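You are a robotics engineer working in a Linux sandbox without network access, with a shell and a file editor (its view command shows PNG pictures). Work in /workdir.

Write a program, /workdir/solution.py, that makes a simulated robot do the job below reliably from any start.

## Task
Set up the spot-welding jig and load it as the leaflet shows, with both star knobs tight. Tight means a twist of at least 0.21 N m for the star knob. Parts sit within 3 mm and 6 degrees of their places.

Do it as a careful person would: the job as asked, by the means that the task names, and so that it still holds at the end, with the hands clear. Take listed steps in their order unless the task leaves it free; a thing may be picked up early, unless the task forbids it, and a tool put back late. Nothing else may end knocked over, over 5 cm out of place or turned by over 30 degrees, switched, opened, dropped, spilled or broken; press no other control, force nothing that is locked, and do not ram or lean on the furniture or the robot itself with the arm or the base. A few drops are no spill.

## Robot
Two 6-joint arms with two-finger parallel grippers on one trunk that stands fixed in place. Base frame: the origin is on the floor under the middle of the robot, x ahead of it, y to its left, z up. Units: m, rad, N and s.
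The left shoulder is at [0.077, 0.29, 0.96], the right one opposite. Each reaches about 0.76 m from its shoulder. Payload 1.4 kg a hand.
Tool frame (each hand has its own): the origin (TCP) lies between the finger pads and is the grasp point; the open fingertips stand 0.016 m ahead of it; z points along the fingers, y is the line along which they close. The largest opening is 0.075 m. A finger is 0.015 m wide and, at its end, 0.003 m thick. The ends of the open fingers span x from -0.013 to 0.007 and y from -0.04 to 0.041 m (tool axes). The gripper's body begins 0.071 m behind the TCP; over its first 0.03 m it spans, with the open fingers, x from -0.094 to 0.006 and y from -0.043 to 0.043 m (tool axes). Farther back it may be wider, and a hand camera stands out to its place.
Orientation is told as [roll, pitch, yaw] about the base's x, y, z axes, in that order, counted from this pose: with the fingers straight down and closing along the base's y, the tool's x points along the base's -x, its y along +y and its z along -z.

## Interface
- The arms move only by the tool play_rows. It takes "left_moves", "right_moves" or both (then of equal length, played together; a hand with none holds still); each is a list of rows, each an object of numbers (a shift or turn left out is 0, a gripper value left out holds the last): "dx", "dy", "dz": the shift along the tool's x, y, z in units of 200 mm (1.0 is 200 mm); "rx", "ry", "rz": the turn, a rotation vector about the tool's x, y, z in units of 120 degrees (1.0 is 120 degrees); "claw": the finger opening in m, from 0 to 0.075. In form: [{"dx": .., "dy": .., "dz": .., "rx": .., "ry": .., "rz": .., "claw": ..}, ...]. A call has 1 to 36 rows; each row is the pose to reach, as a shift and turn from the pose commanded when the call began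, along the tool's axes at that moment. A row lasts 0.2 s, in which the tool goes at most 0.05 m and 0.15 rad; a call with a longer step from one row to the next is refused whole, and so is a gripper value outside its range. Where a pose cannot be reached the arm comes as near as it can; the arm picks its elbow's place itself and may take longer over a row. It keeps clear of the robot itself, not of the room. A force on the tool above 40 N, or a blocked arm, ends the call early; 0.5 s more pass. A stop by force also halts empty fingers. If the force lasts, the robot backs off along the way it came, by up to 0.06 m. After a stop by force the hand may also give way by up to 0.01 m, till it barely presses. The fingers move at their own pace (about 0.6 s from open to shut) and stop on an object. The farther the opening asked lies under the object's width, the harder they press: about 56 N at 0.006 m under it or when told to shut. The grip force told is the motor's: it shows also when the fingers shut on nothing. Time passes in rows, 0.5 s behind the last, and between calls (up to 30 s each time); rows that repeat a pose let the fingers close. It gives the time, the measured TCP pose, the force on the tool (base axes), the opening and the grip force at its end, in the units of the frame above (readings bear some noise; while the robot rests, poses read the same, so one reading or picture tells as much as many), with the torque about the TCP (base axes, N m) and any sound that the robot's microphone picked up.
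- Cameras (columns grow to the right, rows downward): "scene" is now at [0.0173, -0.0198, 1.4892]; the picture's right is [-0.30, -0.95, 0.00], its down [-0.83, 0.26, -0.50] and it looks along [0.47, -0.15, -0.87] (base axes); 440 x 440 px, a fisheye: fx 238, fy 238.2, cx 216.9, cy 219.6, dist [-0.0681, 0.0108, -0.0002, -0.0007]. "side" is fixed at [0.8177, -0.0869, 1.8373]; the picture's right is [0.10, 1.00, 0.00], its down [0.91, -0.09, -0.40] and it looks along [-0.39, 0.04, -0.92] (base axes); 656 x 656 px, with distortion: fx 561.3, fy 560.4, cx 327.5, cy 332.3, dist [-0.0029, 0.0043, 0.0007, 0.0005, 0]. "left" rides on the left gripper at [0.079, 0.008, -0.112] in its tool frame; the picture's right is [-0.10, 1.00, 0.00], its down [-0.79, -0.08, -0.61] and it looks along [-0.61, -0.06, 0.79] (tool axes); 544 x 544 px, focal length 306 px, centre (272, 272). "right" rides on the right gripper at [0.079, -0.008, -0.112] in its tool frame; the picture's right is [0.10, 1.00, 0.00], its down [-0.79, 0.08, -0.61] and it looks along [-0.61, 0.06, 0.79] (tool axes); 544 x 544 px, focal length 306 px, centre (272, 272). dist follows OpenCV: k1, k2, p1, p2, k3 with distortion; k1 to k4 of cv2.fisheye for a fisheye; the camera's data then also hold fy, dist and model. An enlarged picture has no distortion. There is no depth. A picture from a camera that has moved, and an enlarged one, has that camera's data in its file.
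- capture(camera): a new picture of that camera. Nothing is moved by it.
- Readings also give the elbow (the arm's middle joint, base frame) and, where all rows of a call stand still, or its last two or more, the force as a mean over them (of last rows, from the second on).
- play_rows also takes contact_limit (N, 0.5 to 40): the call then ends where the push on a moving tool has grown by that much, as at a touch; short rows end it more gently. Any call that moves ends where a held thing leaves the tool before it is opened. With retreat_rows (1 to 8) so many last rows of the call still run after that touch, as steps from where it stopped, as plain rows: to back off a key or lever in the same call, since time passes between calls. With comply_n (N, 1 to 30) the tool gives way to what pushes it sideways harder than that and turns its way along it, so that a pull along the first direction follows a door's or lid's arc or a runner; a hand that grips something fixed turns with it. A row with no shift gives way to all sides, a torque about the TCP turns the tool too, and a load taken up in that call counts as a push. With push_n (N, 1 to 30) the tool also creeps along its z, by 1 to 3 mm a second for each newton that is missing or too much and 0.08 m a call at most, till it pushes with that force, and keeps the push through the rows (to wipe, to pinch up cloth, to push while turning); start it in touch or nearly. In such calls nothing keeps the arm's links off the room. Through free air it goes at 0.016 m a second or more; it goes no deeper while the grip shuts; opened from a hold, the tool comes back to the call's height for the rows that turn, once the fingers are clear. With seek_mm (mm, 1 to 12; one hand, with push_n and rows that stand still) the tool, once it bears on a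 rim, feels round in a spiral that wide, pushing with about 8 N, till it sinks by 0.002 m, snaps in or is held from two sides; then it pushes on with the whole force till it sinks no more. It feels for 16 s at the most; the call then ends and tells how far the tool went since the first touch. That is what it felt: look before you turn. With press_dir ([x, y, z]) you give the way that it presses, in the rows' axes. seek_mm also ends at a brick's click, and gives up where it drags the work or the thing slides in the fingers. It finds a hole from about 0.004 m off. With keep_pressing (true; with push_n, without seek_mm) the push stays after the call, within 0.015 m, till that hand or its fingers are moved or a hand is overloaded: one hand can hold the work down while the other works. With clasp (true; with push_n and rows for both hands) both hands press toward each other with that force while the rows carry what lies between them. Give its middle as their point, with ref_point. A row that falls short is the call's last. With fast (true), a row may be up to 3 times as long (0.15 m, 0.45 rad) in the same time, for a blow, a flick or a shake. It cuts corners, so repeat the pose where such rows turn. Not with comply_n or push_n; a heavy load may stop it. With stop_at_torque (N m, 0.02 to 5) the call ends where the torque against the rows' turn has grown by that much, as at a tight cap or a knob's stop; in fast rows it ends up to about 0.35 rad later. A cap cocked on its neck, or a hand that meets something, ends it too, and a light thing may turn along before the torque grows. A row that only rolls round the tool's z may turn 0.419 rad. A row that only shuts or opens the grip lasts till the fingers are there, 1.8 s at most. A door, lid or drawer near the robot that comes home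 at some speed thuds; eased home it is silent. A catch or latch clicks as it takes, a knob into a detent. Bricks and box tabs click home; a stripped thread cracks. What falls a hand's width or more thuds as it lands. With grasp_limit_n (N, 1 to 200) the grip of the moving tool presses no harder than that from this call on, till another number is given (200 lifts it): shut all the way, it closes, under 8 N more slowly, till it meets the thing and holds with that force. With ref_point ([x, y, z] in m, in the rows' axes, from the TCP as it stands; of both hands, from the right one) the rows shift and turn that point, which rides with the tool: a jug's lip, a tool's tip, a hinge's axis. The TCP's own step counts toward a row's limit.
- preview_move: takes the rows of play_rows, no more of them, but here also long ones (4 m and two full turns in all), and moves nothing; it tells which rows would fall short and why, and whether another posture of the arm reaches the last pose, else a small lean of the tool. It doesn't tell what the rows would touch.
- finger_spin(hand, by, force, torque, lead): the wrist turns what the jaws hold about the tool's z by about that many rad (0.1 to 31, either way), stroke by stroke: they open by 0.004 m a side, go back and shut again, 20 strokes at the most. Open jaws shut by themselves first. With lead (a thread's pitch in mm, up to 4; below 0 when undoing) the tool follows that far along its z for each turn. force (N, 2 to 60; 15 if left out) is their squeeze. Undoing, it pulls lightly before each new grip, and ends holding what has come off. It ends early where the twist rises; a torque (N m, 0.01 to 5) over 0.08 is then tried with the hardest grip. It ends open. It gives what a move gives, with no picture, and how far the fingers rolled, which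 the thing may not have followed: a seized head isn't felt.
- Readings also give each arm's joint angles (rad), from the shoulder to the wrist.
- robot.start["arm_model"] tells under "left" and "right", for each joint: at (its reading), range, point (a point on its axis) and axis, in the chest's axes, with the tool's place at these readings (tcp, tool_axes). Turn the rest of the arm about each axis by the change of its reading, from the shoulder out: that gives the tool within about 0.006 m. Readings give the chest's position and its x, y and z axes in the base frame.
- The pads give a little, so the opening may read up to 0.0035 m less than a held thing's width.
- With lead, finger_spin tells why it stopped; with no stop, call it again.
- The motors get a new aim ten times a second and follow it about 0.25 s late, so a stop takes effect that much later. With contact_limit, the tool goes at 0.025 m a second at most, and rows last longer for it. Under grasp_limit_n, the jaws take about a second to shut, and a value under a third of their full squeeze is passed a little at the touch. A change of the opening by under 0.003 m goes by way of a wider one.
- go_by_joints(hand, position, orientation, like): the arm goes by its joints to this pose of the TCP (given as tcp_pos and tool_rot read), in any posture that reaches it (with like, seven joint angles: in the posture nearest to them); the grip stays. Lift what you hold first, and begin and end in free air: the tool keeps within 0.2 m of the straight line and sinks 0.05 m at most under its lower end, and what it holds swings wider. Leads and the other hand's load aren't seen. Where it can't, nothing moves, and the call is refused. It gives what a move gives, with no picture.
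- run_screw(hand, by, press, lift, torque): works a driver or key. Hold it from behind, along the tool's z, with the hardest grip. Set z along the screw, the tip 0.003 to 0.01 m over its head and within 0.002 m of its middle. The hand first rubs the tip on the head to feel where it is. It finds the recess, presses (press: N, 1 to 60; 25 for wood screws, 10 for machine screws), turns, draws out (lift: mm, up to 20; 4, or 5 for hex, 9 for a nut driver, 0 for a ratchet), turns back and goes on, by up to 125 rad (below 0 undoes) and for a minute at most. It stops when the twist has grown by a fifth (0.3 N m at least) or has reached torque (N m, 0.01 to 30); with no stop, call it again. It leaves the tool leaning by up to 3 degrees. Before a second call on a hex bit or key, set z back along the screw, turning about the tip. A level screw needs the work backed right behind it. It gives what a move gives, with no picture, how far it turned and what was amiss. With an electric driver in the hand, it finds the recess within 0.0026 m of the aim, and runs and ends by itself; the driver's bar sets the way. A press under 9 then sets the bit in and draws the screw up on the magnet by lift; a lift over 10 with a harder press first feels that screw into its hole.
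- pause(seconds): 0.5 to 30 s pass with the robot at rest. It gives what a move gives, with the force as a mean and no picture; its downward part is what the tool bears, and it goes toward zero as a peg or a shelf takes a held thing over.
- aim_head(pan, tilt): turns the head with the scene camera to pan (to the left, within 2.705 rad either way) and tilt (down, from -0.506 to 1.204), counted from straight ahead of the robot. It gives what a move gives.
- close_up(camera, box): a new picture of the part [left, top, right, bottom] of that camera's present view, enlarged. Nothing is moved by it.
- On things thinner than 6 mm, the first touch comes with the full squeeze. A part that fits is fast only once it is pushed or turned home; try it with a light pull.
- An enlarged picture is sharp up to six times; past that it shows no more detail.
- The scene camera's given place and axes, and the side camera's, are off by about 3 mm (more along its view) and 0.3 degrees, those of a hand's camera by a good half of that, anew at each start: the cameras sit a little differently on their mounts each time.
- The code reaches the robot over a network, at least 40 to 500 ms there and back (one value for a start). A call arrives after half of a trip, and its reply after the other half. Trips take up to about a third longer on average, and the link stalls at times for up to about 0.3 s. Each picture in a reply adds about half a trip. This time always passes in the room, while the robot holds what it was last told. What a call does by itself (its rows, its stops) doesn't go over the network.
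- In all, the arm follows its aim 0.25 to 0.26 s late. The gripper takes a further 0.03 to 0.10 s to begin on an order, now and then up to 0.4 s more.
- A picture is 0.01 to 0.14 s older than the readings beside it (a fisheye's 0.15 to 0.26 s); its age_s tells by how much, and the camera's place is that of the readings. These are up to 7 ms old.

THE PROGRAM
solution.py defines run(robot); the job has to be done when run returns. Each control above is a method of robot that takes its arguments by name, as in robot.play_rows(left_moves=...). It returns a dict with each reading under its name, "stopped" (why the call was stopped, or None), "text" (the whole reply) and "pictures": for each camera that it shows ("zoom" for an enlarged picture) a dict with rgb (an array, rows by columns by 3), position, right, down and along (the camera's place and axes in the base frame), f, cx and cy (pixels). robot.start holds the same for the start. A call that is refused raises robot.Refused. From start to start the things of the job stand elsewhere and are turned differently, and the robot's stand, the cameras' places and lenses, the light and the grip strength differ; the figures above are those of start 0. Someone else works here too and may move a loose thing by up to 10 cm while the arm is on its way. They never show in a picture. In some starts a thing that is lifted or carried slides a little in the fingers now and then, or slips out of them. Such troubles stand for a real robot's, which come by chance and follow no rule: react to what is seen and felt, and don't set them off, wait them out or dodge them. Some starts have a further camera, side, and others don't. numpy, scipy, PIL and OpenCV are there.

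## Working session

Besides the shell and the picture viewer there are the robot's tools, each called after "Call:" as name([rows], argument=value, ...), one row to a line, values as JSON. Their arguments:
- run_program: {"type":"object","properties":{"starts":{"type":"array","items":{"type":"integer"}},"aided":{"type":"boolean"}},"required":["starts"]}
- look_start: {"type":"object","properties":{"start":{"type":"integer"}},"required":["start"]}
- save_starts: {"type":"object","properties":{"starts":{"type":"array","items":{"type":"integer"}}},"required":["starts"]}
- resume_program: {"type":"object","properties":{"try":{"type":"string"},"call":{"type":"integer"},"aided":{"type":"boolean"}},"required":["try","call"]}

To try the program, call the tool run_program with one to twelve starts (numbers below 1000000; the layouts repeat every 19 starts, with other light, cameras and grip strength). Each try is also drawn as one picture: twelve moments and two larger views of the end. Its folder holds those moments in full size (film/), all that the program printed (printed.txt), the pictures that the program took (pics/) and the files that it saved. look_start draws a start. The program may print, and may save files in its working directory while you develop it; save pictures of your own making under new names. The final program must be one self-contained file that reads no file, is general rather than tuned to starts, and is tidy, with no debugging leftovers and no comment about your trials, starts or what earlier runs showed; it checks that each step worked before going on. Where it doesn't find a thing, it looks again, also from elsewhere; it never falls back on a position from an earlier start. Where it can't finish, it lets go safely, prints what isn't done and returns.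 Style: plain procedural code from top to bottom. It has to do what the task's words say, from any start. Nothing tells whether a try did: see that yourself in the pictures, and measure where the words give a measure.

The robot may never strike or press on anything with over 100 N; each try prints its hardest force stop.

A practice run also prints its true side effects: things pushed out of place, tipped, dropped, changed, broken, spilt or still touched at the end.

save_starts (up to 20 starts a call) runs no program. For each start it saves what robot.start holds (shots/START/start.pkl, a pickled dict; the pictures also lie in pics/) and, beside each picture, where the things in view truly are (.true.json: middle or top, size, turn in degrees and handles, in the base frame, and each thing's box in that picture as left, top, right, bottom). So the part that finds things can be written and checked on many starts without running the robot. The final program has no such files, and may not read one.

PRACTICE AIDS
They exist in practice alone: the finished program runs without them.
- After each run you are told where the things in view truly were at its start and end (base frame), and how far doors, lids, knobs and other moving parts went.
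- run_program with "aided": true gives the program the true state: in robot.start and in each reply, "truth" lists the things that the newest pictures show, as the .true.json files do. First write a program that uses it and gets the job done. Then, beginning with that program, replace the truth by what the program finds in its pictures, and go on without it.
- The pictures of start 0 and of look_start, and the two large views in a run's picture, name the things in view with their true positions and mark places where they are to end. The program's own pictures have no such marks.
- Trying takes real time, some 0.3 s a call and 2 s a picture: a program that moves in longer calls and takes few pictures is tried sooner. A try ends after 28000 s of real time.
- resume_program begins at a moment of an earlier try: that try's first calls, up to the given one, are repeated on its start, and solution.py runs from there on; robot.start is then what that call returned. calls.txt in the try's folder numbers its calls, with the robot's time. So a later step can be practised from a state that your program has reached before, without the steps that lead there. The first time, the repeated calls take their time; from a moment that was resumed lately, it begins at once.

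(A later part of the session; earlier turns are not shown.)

```bash
cd /workdir && cat src/p1_geom.py src/p2_shapes.py
```

```text
"""Sets up the spot-welding jig and loads it as its leaflet shows.

The head camera finds the jig and the loose parts by fitting their known edges. Each arm is
calibrated on the jig's plate. A part goes to its place in one or more hops (it is set down
and taken anew where one grasp or one arm cannot do it), guided by the hand's camera.
Lengths are in m, angles in rad; a pose is a 4 x 4 matrix in the base frame.
"""
from types import SimpleNamespace as Record

import cv2
import numpy as np
from scipy.spatial import ConvexHull
from scipy.spatial.transform import Rotation

X, Y, Z = np.eye(3)
MM = 0.001
DEG = np.pi / 180
job = Record()


# ---------------------------------------------------------------- poses

def norm(v):
    return np.linalg.norm(v, axis=-1)


def unit(v):
    return v / (norm(v)[..., None] + 1e-12)


def rot(vector):
    return Rotation.from_rotvec(vector).as_matrix()


def rotvec(R):
    return Rotation.from_matrix(R).as_rotvec()


def frame(p=(0, 0, 0), R=np.eye(3)):
    p, R = np.asarray(p, float), np.asarray(R, float)
    T = np.zeros(np.broadcast_shapes(p.shape[:-1], R.shape[:-2]) + (4, 4))
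    T[..., :3, :3], T[..., :3, 3], T[..., 3, 3] = R, p, 1
    return T


def turn(axis, angle):
    angle = np.asarray(angle, float)
    return frame(R=rot(angle.reshape(-1, 1) * axis).reshape(angle.shape + (3, 3)))


def inv(T):
    R = np.swapaxes(T[..., :3, :3], -1, -2)
    return frame(-(R @ T[..., :3, 3:])[..., 0], R)


def apply(T, points):
    return np.asarray(points) @ np.swapaxes(T[..., :3, :3], -1, -2) + (
        T[:3, 3] if T.ndim == 2 else T[..., None, :3, 3])


def nudge(d):
    d = np.asarray(d, float)
    return frame(d[..., :3], rot(d[..., 3:]))


def offset(A, B):
    """The shift and the turn, in base axes, that take pose B to pose A."""
    R = A[..., :3, :3] @ np.swapaxes(B[..., :3, :3], -1, -2)
    return np.concatenate([A[..., :3, 3] - B[..., :3, 3], rotvec(R)], -1)


def lifted(T, height):
    return frame(Z * height) @ T


def heading(T):
    return np.arctan2(T[1, 0], T[0, 0])


def wrapped(angle, period=2 * np.pi):
    return (angle + period / 2) % period - period / 2


# ---------------------------------------------------------------- the things' shapes
# An edge is a set of rows: point, direction, dark side (0 if unknown) and the side from which
# it shows (0 if from any). Solids are convex and hide what lies behind them. Rods are upright
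# cylinders, whose outline depends on the view. All of these are given in mm.

def line(a, b, step=3, facing=(0, 0, 0)):
    a, b = np.array(a, float), np.array(b, float)
    n = max(2, int(norm(b - a) / step))
    points = a + (b - a) * (np.arange(n)[:, None] + 0.5) / n
    return np.c_[points, np.tile(np.r_[unit(b - a), 0, facing], (n, 1))]


def circle(x, y, z, r, n=24, dark=0, facing=(0, 0), lobes=0.0):
    a = (np.arange(n) + 0.5) * 2 * np.pi / n
    out, along = np.c_[np.cos(a), np.sin(a), 0 * a], np.c_[-np.sin(a), np.cos(a), 0 * a]
    radius = (r + lobes * np.cos(6 * a))[:, None]
    along = unit(along * radius - out * 6 * lobes * np.sin(6 * a)[:, None])
    side = np.cross(along, Z) * facing[0] + Z * facing[1]
    return np.c_[(x, y, z) + out * radius, along, np.full(n, dark), side]


def rectangle(x0, x1, y0, y1, z, corner=0, step=3):
    return np.vstack([line((x0 + corner, y, z), (x1 - corner, y, z), step) for y in (y0, y1)]
                     + [line((x, y0 + corner, z), (x, y1 - corner, z), step) for x in (x0, x1)])


def box(x0, x1, y0, y1, z0, z1):
    return np.array([(x, y, z) for x in (x0, x1) for y in (y0, y1) for z in (z0, z1)], float)


def drum(x, y, rings, n=16):
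    a = np.arange(n) * 2 * np.pi / n
    return np.vstack([np.c_[x + r * np.cos(a), y + r * np.sin(a), np.full(n, z)] for r, z in rings])


def patch(xs, ys, zs):
    return np.stack(np.meshgrid(xs, ys, zs), -1).reshape(-1, 3).astype(float)


def planes(points):
    return np.unique(ConvexHull(points).equations.round(5), axis=0)


def shape(edges, solids, rods=(), skin=None, **facts):
    edges = np.vstack(edges)
    edges[:, :3] *= MM
    return Record(edges=edges, hulls=[s * MM for s in solids], solids=[planes(s * MM) for s in solids],
                  rods=rods, skin=None if skin is None else skin * MM, **facts)


def post_shape(pin):
    edges = [circle(0, 0, 42, 11.6, 32), circle(0, 0, 41.1, 12.5, 32, facing=(1, 1)),
             circle(0, 0, 14.2, 12.5, 32), circle(0, 0, 1.3, 8)]
    solids = [drum(0, 0, [(12.5, 14), (12.5, 41.1), (11.6, 42)], 24), drum(0, 0, [(8, 0), (8, 14)])]
    rods = [(0, 0, 12.5, 15, 40), (0, 0, 8, 1, 14)]
    if pin:
        edges.append(circle(0, 0, 42, 4, 12))
        solids.append(drum(0, 0, [(4, 42), (4, 48), (1.3, 56)], 12))
        rods.append((0, 0, 4, 42, 48))
    skin = drum(0, 0, [(12.5, 19), (12.5, 27), (12.5, 35), (8, 42), (8, 7)], 12)
    return shape(edges, solids, rods, skin, width=25 * MM, middle=26 * MM, turns=0)


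def knob_shape():
    edges = [circle(0, 0, 18, 15, 60, lobes=1.3), circle(0, 0, 17.1, 15.85, 60, facing=(1, 1), lobes=1.3),
             circle(0, 0, 7.3, 15.85, 60, facing=(1, 0), lobes=1.3), circle(0, 0, 18, 4.1, 20, dark=1)]
    solids = [drum(0, 0, [(15.8, 7.3), (15.8, 16.5)], 12), drum(0, 0, [(9, 0), (9, 7.3)], 12)]
    return shape(edges, solids, (), drum(0, 0, [(7, 18), (12, 18)], 12),
                 width=32 * MM, middle=10 * MM, turns=6)


def strap_shape():
    edges = [rectangle(-41, 41, -13, 13, z, corner=4) for z in (0.3, 11.7)]
    for x in (3, 29):
        edges += [circle(x, 0, 12, 5.4, dark=1), circle(x, 0, 11.15, 4.55, dark=1, facing=(-1, 1))]
    skin = np.vstack([patch(np.linspace(-36, 36, 9), (-9, 9), 12), patch((-33, -23, -13, 16), 0, 12)])
    return shape(edges, [box(-41, 41, -13, 13, 0, 11.2)], (), skin, width=26 * MM, middle=6 * MM, turns=1)


def channel_shape():
    edges, solids = [], [box(-62, 62, -17.4, 17.4, 0, 1)]
    for s in (-1, 1):
        edges += [circle(50 * s, 0, 1, 4.8), line((62 * s, -17, 0.8), (62 * s, 17, 0.8)),
                  line((-62, 17.3 * s, 21.6), (62, 17.3 * s, 21.6), 4),
                  line((-62, 17.4 * s, 0), (62, 17.4 * s, 0), 4, facing=Y * s),
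                  line((-62, 16.3 * s, 1.2), (62, 16.3 * s, 1.2), 8, facing=-Y * s)]
        edges += [line((x, 17.2 * s, 0), (x, 17.2 * s, 21.6)) for x in (-62, 62)]
        solids.append(box(-62, 62, 16.4 * s, 17.4 * s, 0, 21.6))
    skin = np.vstack([patch(np.linspace(-40, 40, 7), (-10, 0, 10), 1.2), patch((-57, 57), (-11, 11), 1.2),
                      patch(np.linspace(-54, 54, 7), (-16.3, 16.3), 14)])
    return shape(edges, solids, (), skin, width=35 * MM, middle=7 * MM, turns=2)


def panel_shape():
    edges = [circle(x, y, 1, 4.8) for x in (-50, 50) for y in (-50, 50)]
    for s in (-1, 1):
        edges += [line((-64, y * s, z), (64, y * s, z), 5) for y, z in ((115.9, 0.8), (12.8, 19.3), (13.1, 1.2))]
        edges.append(line((64 * s, -13, 19.3), (64 * s, 13, 19.3)))
        for x in (-64, 64):
            edges += [line((x, 13 * s, 0.8), (x, 116 * s, 0.8), 5), line((x, 12.9 * s, 1), (x, 12.9 * s, 19))]
    solids = [box(-64, 64, -116, 116, 0, 1), box(-64, 64, -12.9, 12.9, 0, 19.3)]
    skin = np.vstack([patch((-57, -30, 0, 30, 57), (-108, -80, -35, 35, 80, 108), 1.2), patch((-50, 0, 50), 0, 19.3)])
    return shape(edges, solids, (), skin, width=26 * MM, middle=3 * MM, turns=2)


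def holder_shape():
    edges = [rectangle(-105, 105, -50, 50, z, corner=8, step=6) for z in (0, 18)]
    skin = patch(np.linspace(-98, 98, 5), (-44, 0, 44), 18)
    return shape(edges, [box(-105, 105, -50, 50, 0, 18)], (), skin, middle=9 * MM, turns=2)


def plate_shape():
    edges = [rectangle(-81.8, 81.8, -177.8, 177.8, 0, corner=8, step=6)]
    edges += [circle(x, y, 0, 4.95, 12, dark=1) for x in (-64, 64) for y in (-160, 160)]
    for x, y, _ in patch((-50, 0, 50), (-100, -50, 0, 50, 100), 0):
        edges += [circle(x, y, 0, 9.08, 20, dark=1), circle(x, y, -1, 8.12, 20, dark=1, facing=(-1, 1))]
    solids, rods = [box(-82, 82, -178, 178, -18, -1)], []
    for s in (-1, 1):
        y0, y1 = sorted((150 * s, 174 * s))
        edges += [rectangle(-13.4, 13.4, y0, y1, z, corner=1) for z in (0, 29.2)]
        edges += [line((x, y, 0), (x, y, 29.2)) for x in (-13.4, 13.4) for y in (y0, y1)]
        edges += [circle(0, 136 * s, 51.6, 3.1, 12), circle(0, 162 * s, 40.8, 2.1, 8)]
        solids += [box(-13.4, 13.4, y0, y1, 0, 29.2), drum(0, 136 * s, [(3.9, 0), (3.9, 50.8), (3.1, 51.6)], 12),
                   drum(0, 162 * s, [(4, 29), (4, 38.8), (2.1, 40.8)], 12)]
        rods += [(0, 136 * s, 3.9, 0, 50), (0, 162 * s, 4.05, 29.2, 38)]
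    return shape(edges, solids, rods)


def finger_points(gap, side):
    """Corners of one finger in the tool's frame, in mm."""
    points = np.array([(-2, 0, 17), (8, 0, 17), (-2, 3, 17), (8, 3, 17), (-16, 0, 0), (-16, 7, 0),
                       (-62, 0, -70), (10, 0, -70), (-62, 33, -70), (10, 33, -70)], float)
    return (points + Y * gap / MM / 2) * (1, side, 1)


def gripper_solids(gap):
    hulls = [box(-100, 8, -90, 90, -200, -69), finger_points(gap, 1), finger_points(gap, -1)]
    return [planes(points * MM) for points in hulls]


PLATE = plate_shape()
PLATE_THICKNESS = 18 * MM
SHAPES = {"gold": post_shape(True), "copper": post_shape(False), "black": post_shape(False),
          "panel": panel_shape(), "channel": channel_shape(), "strap": strap_shape(),
          "knob": knob_shape(), "holder": holder_shape()}
POSTS = ("gold", "copper", "black")
```

```bash
cd /workdir && cat src/p3_vision.py src/p4_arm.py
```

```text
# ---------------------------------------------------------------- fitting shapes to pictures

def camera_pose(picture):
    axes = np.array([picture["right"], picture["down"], picture["along"]]).T
    return frame(picture["position"], rot(rotvec(axes)))


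def make_view(picture, pose, hidden=()):
    """A picture with its camera's pose and the solids that block its view."""
    image = np.sqrt(picture["rgb"].astype(np.float32) + 8) * 16
    return Record(T=pose, f=picture["f"], centre=np.array([picture["cx"], picture["cy"]]) - 0.5,
                  rgb=picture["rgb"], image=image, soft=cv2.GaussianBlur(image, (0, 0), 0.8),
                  size=image.shape[0], hidden=list(hidden), maps={})


def project(view, points):
    q = apply(inv(view.T), points)
    return view.f * q[..., :2] / np.maximum(q[..., 2:], 1e-3) + view.centre


def on_level(view, pixels, z):
    """Where the rays through these pixels meet the level z."""
    rays = np.c_[(pixels - view.centre) / view.f, np.ones(len(pixels))] @ view.T[:3, :3].T
    return view.T[:3, 3] + rays * ((z - view.T[2, 3]) / np.minimum(rays[:, 2], -0.05))[:, None]


def placed(solids, T):
    return [faces @ inv(T) for faces in solids]


def blocked(points, eye, solids, margin):
    hidden = np.zeros(len(points), bool)
    for faces in solids:
        a = points @ faces[:, :3].T + faces[:, 3] - margin
        b = faces[:, :3] @ eye + faces[:, 3] - margin
        near = np.flatnonzero(~(a[:, b > 0] > 0).any(1))
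        a = a[near]
        t = a / np.where(np.abs(a - b) < 1e-12, 1e-12, a - b)
        hidden[near] |= np.where(a > 0, t, 0).max(1) < np.where(b > 0, t, 1).min(1)
    return hidden


def in_sight(sh, T, view, points, hidden):
    """Which of these points of the shape the view shows."""
    world = apply(T, points)
    pixels = project(view, world)
    seen = ((pixels > 3) & (pixels < view.size - 4)).all(1)
    seen[seen] = ~blocked(points[seen], apply(inv(T), view.T[:3, 3]), sh.solids, -0.3 * MM)
    seen[seen] = ~blocked(world[seen], view.T[:3, 3], hidden, -0.3 * MM)
    seen[seen] = ~blocked(world[seen], view.T[:3, 3], view.hidden, 0.5 * MM)
    return seen


def outline(sh, T, view, hidden=()):
    """The edge points of the shape that the view shows, in the shape's own frame."""
    eye = apply(inv(T), view.T[:3, 3])
    edges = [sh.edges]
    for x, y, r, z0, z1 in sh.rods:
        d = eye[:2] / MM - (x, y)
        for side in (-1, 1) if norm(d) > 1.2 * r else ():
            a = np.arctan2(d[1], d[0]) + side * np.arccos(r / norm(d))
            p = (x + r * np.cos(a), y + r * np.sin(a))
            edges.append(line((*p, z0), (*p, z1), 2) * np.r_[[MM] * 3, [1] * 7])
    edges = np.vstack(edges)
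    edges = edges[((eye - edges[:, :3]) * edges[:, 7:]).sum(1) >= 0]
    return edges[in_sight(sh, T, view, edges[:, :3], hidden)]


def edge_maps(view, shrink):
    """How near each pixel of the shrunk picture is to an edge, for eight directions."""
    if shrink not in view.maps:
        n = round(view.size / shrink)
        image = cv2.GaussianBlur(cv2.resize(view.image, (n, n), interpolation=cv2.INTER_AREA), (0, 0), 0.7)
        gx, gy = cv2.Sobel(image, cv2.CV_32F, 1, 0) / 8, cv2.Sobel(image, cv2.CV_32F, 0, 1) / 8
        xx, xy, yy = (cv2.transform(g, np.full((1, 3), 1 / 3)) for g in (gx * gx, gx * gy, gy * gy))
        angles = np.arange(8) * np.pi / 8
        maps = np.array([np.sqrt(np.abs(xx * c * c + xy * (2 * c * s) + yy * s * s))
                         for c, s in zip(np.cos(angles).tolist(), np.sin(angles).tolist())])
        maps = np.maximum(maps - np.roll(maps, 4, 0), 0)
        maps = [cv2.GaussianBlur(m / (m + 4), (0, 0), 0.8) for m in maps]
        view.maps[shrink] = np.pad([m - 0.6 * cv2.blur(m, (15, 15)) for m in maps], ((0, 0), (1, 1), (1, 1)))
    return view.maps[shrink]


def match(edges, poses, view, shrink, most=200):
    """For each pose, how well the edges lie on edges of the picture."""
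    if len(edges) < 8:
        return np.zeros(len(poses))
    edges = edges[np.linspace(0, len(edges) - 1, min(most, len(edges))).astype(int)].astype(np.float32)
    maps = edge_maps(view, shrink)
    n = maps.shape[1] - 2
    A = (inv(view.T) @ poses).astype(np.float32)
    q, d = ((A[:, :3, :3].reshape(-1, 3) @ e.T).reshape(len(A), 3, -1) for e in (edges[:, :3], edges[:, 3:6]))
    q += A[:, :3, 3:]
    u, v = q[:, 0] / q[:, 2], q[:, 1] / q[:, 2]
    way = np.rint(np.arctan2(d[:, 0] - u * d[:, 2], v * d[:, 2] - d[:, 1]) * (8 / np.pi)).astype(int) % 8
    col, row = (((w * view.f + (c + 0.5)) * (n / view.size) + 1).clip(0, n + 1).astype(int)
                for w, c in zip((u, v), view.centre.tolist()))
    return maps[way, row, col].mean(1)


def search(sh, T, view, pivot, sigma, shrinks, hidden=(), tries=1500):
    """The best matching pose near T, found coarse to fine; sigma is its doubt about the pivot."""
    rng = np.random.default_rng(0)
    sigma = np.maximum(sigma, 1e-7)
    best, spread, found = np.zeros((1, 6)), 1.0, T
    for shrink in shrinks:
        steps = np.vstack([best, best[rng.integers(len(best), size=tries)]
                           + rng.normal(size=(tries, 6)) * sigma * spread])
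        poses = pivot @ nudge(steps) @ (inv(pivot) @ T)
        score = match(outline(sh, found, view, hidden), poses, view, shrink)
        order = np.argsort(0.001 * ((steps / sigma) ** 2).sum(1) - score)[:15]
        best, found, spread = steps[order], poses[order[0]], spread * 0.4
    return found, score[order[0]]


def edge_candidates(view, pixels, normals, dark, reach):
    """Offsets along the normals at which the picture has edges, and their weights."""
    steps = np.arange(-reach - 2, reach + 2.01, 0.5)
    across = np.c_[normals[:, 1], -normals[:, 0]]
    profile = 0
    for aside in (-1.5, 0, 1.5):
        q = ((pixels + aside * across)[:, None] + steps[:, None] * normals[:, None]).astype(np.float32)
        profile = profile + cv2.remap(view.soft, q[..., 0], q[..., 1], cv2.INTER_CUBIC,
                                      borderMode=cv2.BORDER_REPLICATE) / 3
    slope = (profile[:, 3:] - profile[:, :-3]) / 1.5
    g = np.sqrt((slope ** 2).mean(2)) * np.where(slope.mean(2) * dark[:, None] < 0, 0.4, 1)
    left, mid, right = g[:, :-2], g[:, 1:-1], g[:, 2:]
    peak = (mid >= left) & (mid > right)
    where = steps[1:-4] + 0.75 + peak * 0.25 * (right - left) / np.maximum(2 * mid - left - right, 1e-6)
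    return where, peak * mid ** 2 / (mid ** 2 + 4) * mid / (g.max(1, keepdims=True) + 1e-6)


def refine(items, T, views, pivot, sigma, start=None, hidden=(), reaches=(5, 3, 2)):
    """Fits a rigid group of (shape, place in the group) to the views' edges; T is the prior pose."""
    sigma = np.maximum(sigma, 1e-7)
    fit = Record(T=T if start is None else start, share=0.0, count=0, info=np.zeros((6, 6)))
    for reach in reaches:
        rows = []
        for i, (sh, place) in enumerate(items):
            pose = fit.T @ place
            others = [s for j, (o, p) in enumerate(items) if j != i for s in placed(o.solids, fit.T @ p)]
            for view in views:
                edges = outline(sh, pose, view, others + list(hidden))
                if len(edges) == 0:
                    continue
                points = apply(pose, edges[:, :3])
                pixels = project(view, points)
                along = unit(project(view, points + 1e-4 * edges[:, 3:6] @ pose[:3, :3].T) - pixels)
                normals = np.c_[-along[:, 1], along[:, 0]]
                q = apply(inv(view.T), points)
                a = np.c_[normals, -(normals * q[:, :2]).sum(1) / q[:, 2]] * view.f / q[:, 2:]
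                a = a @ view.T[:3, :3].T @ pivot[:3, :3]
                rows.append((np.c_[a, np.cross(apply(inv(pivot), points), a)],
                             *edge_candidates(view, pixels, normals, edges[:, 6], reach)))
        if not rows:
            break
        J, where, weight = (np.vstack(column) for column in zip(*rows))
        so_far = offset(inv(pivot) @ fit.T @ inv(T) @ pivot, np.eye(4))
        step = np.zeros(6)
        for width in np.geomspace(0.6 * reach, max(0.7, 0.25 * reach), 5):
            w = weight * np.exp(-0.5 * ((where - (J @ step)[:, None]) / width) ** 2)
            trust = w.sum(1) / (w.sum(1) + 0.15)
            target = (w * where).sum(1) / (w.sum(1) + 1e-9)
            weighted = J.T * trust / (2 * max(width, 0.8)) ** 2
            fit.info = weighted @ J
            step = np.linalg.solve(fit.info + np.diag(sigma ** -2.0), weighted @ target - so_far / sigma ** 2)
        fit.T = pivot @ nudge(step) @ inv(pivot) @ fit.T
        fit.share, fit.count = float((trust > 0.45).mean()), len(J)
    return fit


# ---------------------------------------------------------------- the arms
# Joints, alike for both arms: swing, shoulder, elbow, wrist pitch, wrist yaw, roll.

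DOWN = frame(R=np.diag([-1.0, 1.0, -1.0]))
FRICTION = np.array([4, 13, 7, 6, 6, 6]) * 1e-3
SHAKE = np.array([15, -28, 20, 32, 28, 28]) * 1e-3


def make_arm(name, start):
    """Link lengths and joint ranges, taken from the robot's own description."""
    model = start["arm_model"][name]
    side = 1 if name == "left" else -1
    points = np.array(model["point"])[[0, 1, 3, 4, 5, 6]] + start["chest position"]
    at, limits = np.array(model["at"])[[0, 1, 3, 4, 5, 6]], np.array(model["range"])[[0, 1, 3, 4, 5, 6]]
    axis = np.array(model["axis"][5])
    wrist = points[4] - axis * ((points[4] - points[5]) @ axis)
    upper, fore = points[2] - points[1], points[3] - points[2]
    rise = [np.arctan2(v[2], v @ np.cross(model["axis"][1], Z)) for v in (upper, fore)]
    tcp = np.array(model["tool_axes"]) @ (np.array(model["tcp"]) + start["chest position"] - wrist)
    limits = np.sort((limits - [[0], [0], [0], [0], [np.pi / 2], [0]]) * [[-side], [1], [1], [1], [side], [side]])
    arm = Record(name=name, side=side, base=np.r_[points[0, :2], points[1, 2]], tcp=tcp, limits=limits,
                 links=(norm(points[1, :2] - points[0, :2]), norm(upper), norm(fore), norm(wrist - points[3])),
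                 bend=at[2] - rise[0] + rise[1], errors=np.zeros(len(ERROR_SIGMA)), sightings=[], parked=False)
    arm.aim = reading(arm)
    arm.mount = inv(arm.aim) @ camera_pose(start["pictures"][name])
    return arm


def forward(arm, q):
    q = np.asarray(q, float)
    rises = (0 * q[..., 0], np.pi / 2 - q[..., 1], np.pi / 2 + arm.bend - q[..., 1:3].sum(-1),
             np.pi / 2 - q[..., 1:4].sum(-1))
    out = sum(length * np.cos(a) for length, a in zip(arm.links, rises))
    up = sum(length * np.sin(a) for length, a in zip(arm.links, rises))
    return (frame(arm.base) @ turn(Z, q[..., 0]) @ frame(np.stack([out, 0 * out, up], -1))
            @ turn(Y, q[..., 1:4].sum(-1) - np.pi) @ turn(X, q[..., 4]) @ turn(Z, q[..., 5]) @ DOWN @ frame(arm.tcp))


def solve(arm, T):
    """Joint angles for tool poses, and how far they stay from the arm's limits (below 0: out of reach)."""
    wrist = T[..., :3, 3] - T[..., :3, :3] @ arm.tcp - arm.base
    swing = np.arctan2(wrist[..., 1], wrist[..., 0])
    c, s = np.cos(swing), np.sin(swing)
    zx, zy, zz = (T[..., i, 2] for i in range(3))
    pitch = np.arctan2(-(c * zx + s * zy), -zz)
    yaw = np.arcsin(np.clip(c * zy - s * zx, -1, 1))
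    roll = np.arctan2(s * T[..., 0, 0] - c * T[..., 1, 0], c * T[..., 1, 1] - s * T[..., 0, 1])
    stub, upper, fore, last = arm.links
    out = norm(wrist[..., :2]) - stub + last * np.sin(pitch)
    up = wrist[..., 2] + last * np.cos(pitch)
    span = np.hypot(out, up)
    fold = np.arccos(np.clip((span ** 2 - upper ** 2 - fore ** 2) / (2 * upper * fore), -1, 1))
    shoulder = np.pi / 2 - np.arctan2(up, out) - np.arctan2(fore * np.sin(fold), upper + fore * np.cos(fold))
    q = np.stack([swing, shoulder, fold + arm.bend, pitch + np.pi - shoulder - fold - arm.bend, yaw, roll], -1)
    slack = np.minimum(q - arm.limits[:, 0], arm.limits[:, 1] - q).min(-1)
    return q, np.minimum(slack, (upper + fore - span) * 10)


def tool_pose(position, yaw, pitch):
    """Fingers closing level; pitch leans them away from the camera's side."""
    return frame(position) @ turn(Z, yaw) @ turn(Y, -np.asarray(pitch)) @ DOWN


def reading(arm):
    R = Rotation.from_euler("xyz", job.reply[arm.name + "_tool_rot"]).as_matrix()
    return frame(job.reply[arm.name + "_tcp_pos"], R) @ DOWN


def finger_gap(arm):
    return job.reply[arm.name + "_finger_gap"]


# What the readings miss: joint offsets, sag under gravity, the arm's place, the camera's mount.
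ERROR_SIGMA = np.r_[[0.02] * 3, [0.05] * 3, [0.01] * 4, [0.004] * 3, [0.0004] * 3, [0.003] * 3]


def joint_errors(q, errors):
    upper, fore, hand = np.sin(q[..., 1]), np.sin(q[..., 1:3].sum(-1) - 0.24), np.sin(q[..., 1:4].sum(-1))
    sag = np.stack([0 * upper, (upper + 0.7 * fore - 1.3) * errors[6], (fore - 0.9) * errors[7],
                    hand * errors[8], np.sin(q[..., 4]) * errors[9], 0 * upper], -1)
    return errors[:6] + sag


def true_pose(arm, q, errors):
    return frame(errors[10:13]) @ forward(arm, q + joint_errors(q, errors))


def where(arm):
    """The tool's true pose, as well as the calibration tells it."""
    return true_pose(arm, solve(arm, reading(arm))[0], arm.errors)


def joints_for(arm, T):
    """The joint readings at which the tool truly has this pose, and the slack of solve."""
    q, slack = solve(arm, frame(-arm.errors[10:13]) @ T)
    q = q - joint_errors(q, arm.errors)
    return q, np.minimum(slack, np.minimum(q - arm.limits[:, 0], arm.limits[:, 1] - q).min(-1))


def mount(arm, errors):
    return frame(errors[13:16]) @ arm.mount @ frame(R=rot(errors[16:19]))


def call(name, **arguments):
    reply = getattr(job.robot, name)(**arguments)
    if "time" in reply and "left_tcp_pos" in reply:
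        job.reply, job.tiles = reply, {}
    return reply


def play(arm, poses, claw=None, **options):
    """Runs the tool through these poses (as the readings count them); False if it was stopped."""
    arm.parked = False
    for first in range(0, len(poses), 36):
        chunk = np.array(poses[first:first + 36])
        steps = offset(inv(arm.aim) @ chunk, np.eye(4)) / np.r_[[0.2] * 3, [120 * DEG] * 3]
        rows = [dict(zip(("dx", "dy", "dz", "rx", "ry", "rz"), step.tolist())) for step in steps]
        for row in rows if claw is not None else ():
            row["claw"] = float(claw)
        reply = call("play_rows", **{arm.name + "_moves": rows}, **options)
        arm.aim = reading(arm) if reply["stopped"] else chunk[-1]
        if reply["stopped"]:
            return False
    return True


def joint_path(arm, waypoints, step=0.04, angle=0.125):
    """Poses along straight joint moves through the waypoints, none too far from the one before."""
    fine = np.vstack([waypoints[:1]] + [np.linspace(a, b, 41)[1:] for a, b in zip(waypoints, waypoints[1:])])
    poses = forward(arm, fine)
    d = offset(poses[1:], poses[:-1])
    way = np.r_[0, np.cumsum(np.maximum(norm(d[:, :3]) / step, norm(d[:, 3:]) / angle) + 1e-6)]
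    stops = np.linspace(0, way[-1], int(np.ceil(way[-1])) + 1)[1:]
    return list(forward(arm, np.stack([np.interp(stops, way, column) for column in fine.T], -1)))
```

```bash
cd /workdir && cat dev/exp1.py dev/proxy.py
```

```text
def fish(pic,P):
    q=apply(inv(camera_pose(pic)),P); r=norm(q[:2]); t=np.arctan2(r,q[2]); k=pic['dist']
    t=t*(1+sum(k[i]*t**(2*i+2) for i in range(4)))
    return q[:2]/r*t*(pic['f'],pic['fy'])+(pic['cx'],pic['cy'])
def go(arm,q,extra=(),**k): return play(arm,joint_path(arm,[solve(arm,arm.aim)[0],q])+list(extra),**k)
def parkq(arm):
    a=85*DEG*arm.side; return solve(arm,tool_pose(np.r_[arm.base[:2]+0.21*np.array([np.cos(a),np.sin(a)]),0.99],a,0.))[0]
def run(robot):
    job.robot,job.reply=robot,robot.start
    arms=[make_arm(n,robot.start) for n in('left','right')]
    hold=[t for t in robot.start['truth'] if t['name'].startswith('blue')][0]['centre']
    c=np.array([hold[0]+.017,round((hold[1]-0.275)*20)/20,0.758])
    for a in arms: go(a,parkq(a))
    call('aim_head',pan=float(np.arctan2(c[1],c[0])*.5),tilt=1.05)
    pic=call('capture',camera='scene')['pictures']['scene']
    for x in(.36,.63):
        for y in(-.45,-.15,.15,.45):
            u=fish(pic,np.array([x,y+c[1],.75])); robot.note('tile')
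            call('close_up',camera='scene',box=[int(v) for v in np.r_[u-58,u+58]])
    rng=np.random.default_rng(int(job.reply['left_joint angles'][0]*1e4)%1000)
    for a in arms:
        k=0
        while k<12:
            yaw=rng.uniform(-2.5,2.5); pitch=rng.uniform(-.6,.8); T=tool_pose((rng.uniform(.2,.65),c[1]+rng.uniform(-.4,.4),rng.uniform(.86,.95)),yaw,pitch)
            q,sl=solve(a,T); C=T@a.mount; d=apply(inv(C),c)
            if sl<.12 or C[2,3]<.89 or abs(d[0]/d[2])>.4 or not -.6<d[1]/d[2]<-.15 or d[2]<0 or d[2]>.42 or T[1,3]*a.side<-.15 or T[0,3]-.15*T[0,0]>.62: continue
            q0=solve(a,a.aim)[0]
            P=np.array(joint_path(a,[q0,q]))
            if P[:,2,3].min()<.85 or (P@a.mount)[:,2,3].min()<.87: continue
            k+=1; gap=[.075,.05,.025,.0][k%4] if k>4 else .075
            go(a,q,[forward(a,q+SHAKE*(-1)**i*(1-i/12)) for i in range(13)],claw=gap)
            robot.note('cal',h=a.name,aim=a.aim); call('capture',camera=a.name)
            if k in(4,5,6,7): robot.note('finger',h=a.name); call('close_up',camera=a.name,box=[162,170,382,390])
        go(a,parkq(a),claw=.075)


import pickle as _pk, time as _tm, traceback as _tb
class Proxy:
    def __init__(s,r): s.r=r; s.start=r.start; s.Refused=r.Refused; s.log=[('start',{},r.start,_tm.time())]; s.tag=None
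    def __getattr__(s,n):
        def f(**k):
            try: r=getattr(s.r,n)(**k)
            except s.r.Refused as e:
                s.log.append((n,k,'refused '+str(e),_tm.time())); raise
            s.log.append((n,k,r,_tm.time())); return r
        return f
    def note(s,tag,**k): s.log.append(('note',tag,k,_tm.time()))
    def save(s):
        out=[]
        for n,k,r,t in s.log:
            if isinstance(r,dict) and r.get('pictures'):
                r=dict(r); r['pictures']={c:{**p,'rgb':cv2.imencode('.png',p['rgb'])[1]} for c,p in r['pictures'].items()}
            out.append((n,k,r,t))
        _pk.dump(out,open('log.pkl','wb'))
_run=run
def run(robot):
    p=Proxy(robot)
    try: _run(p)
    finally: p.save()
```

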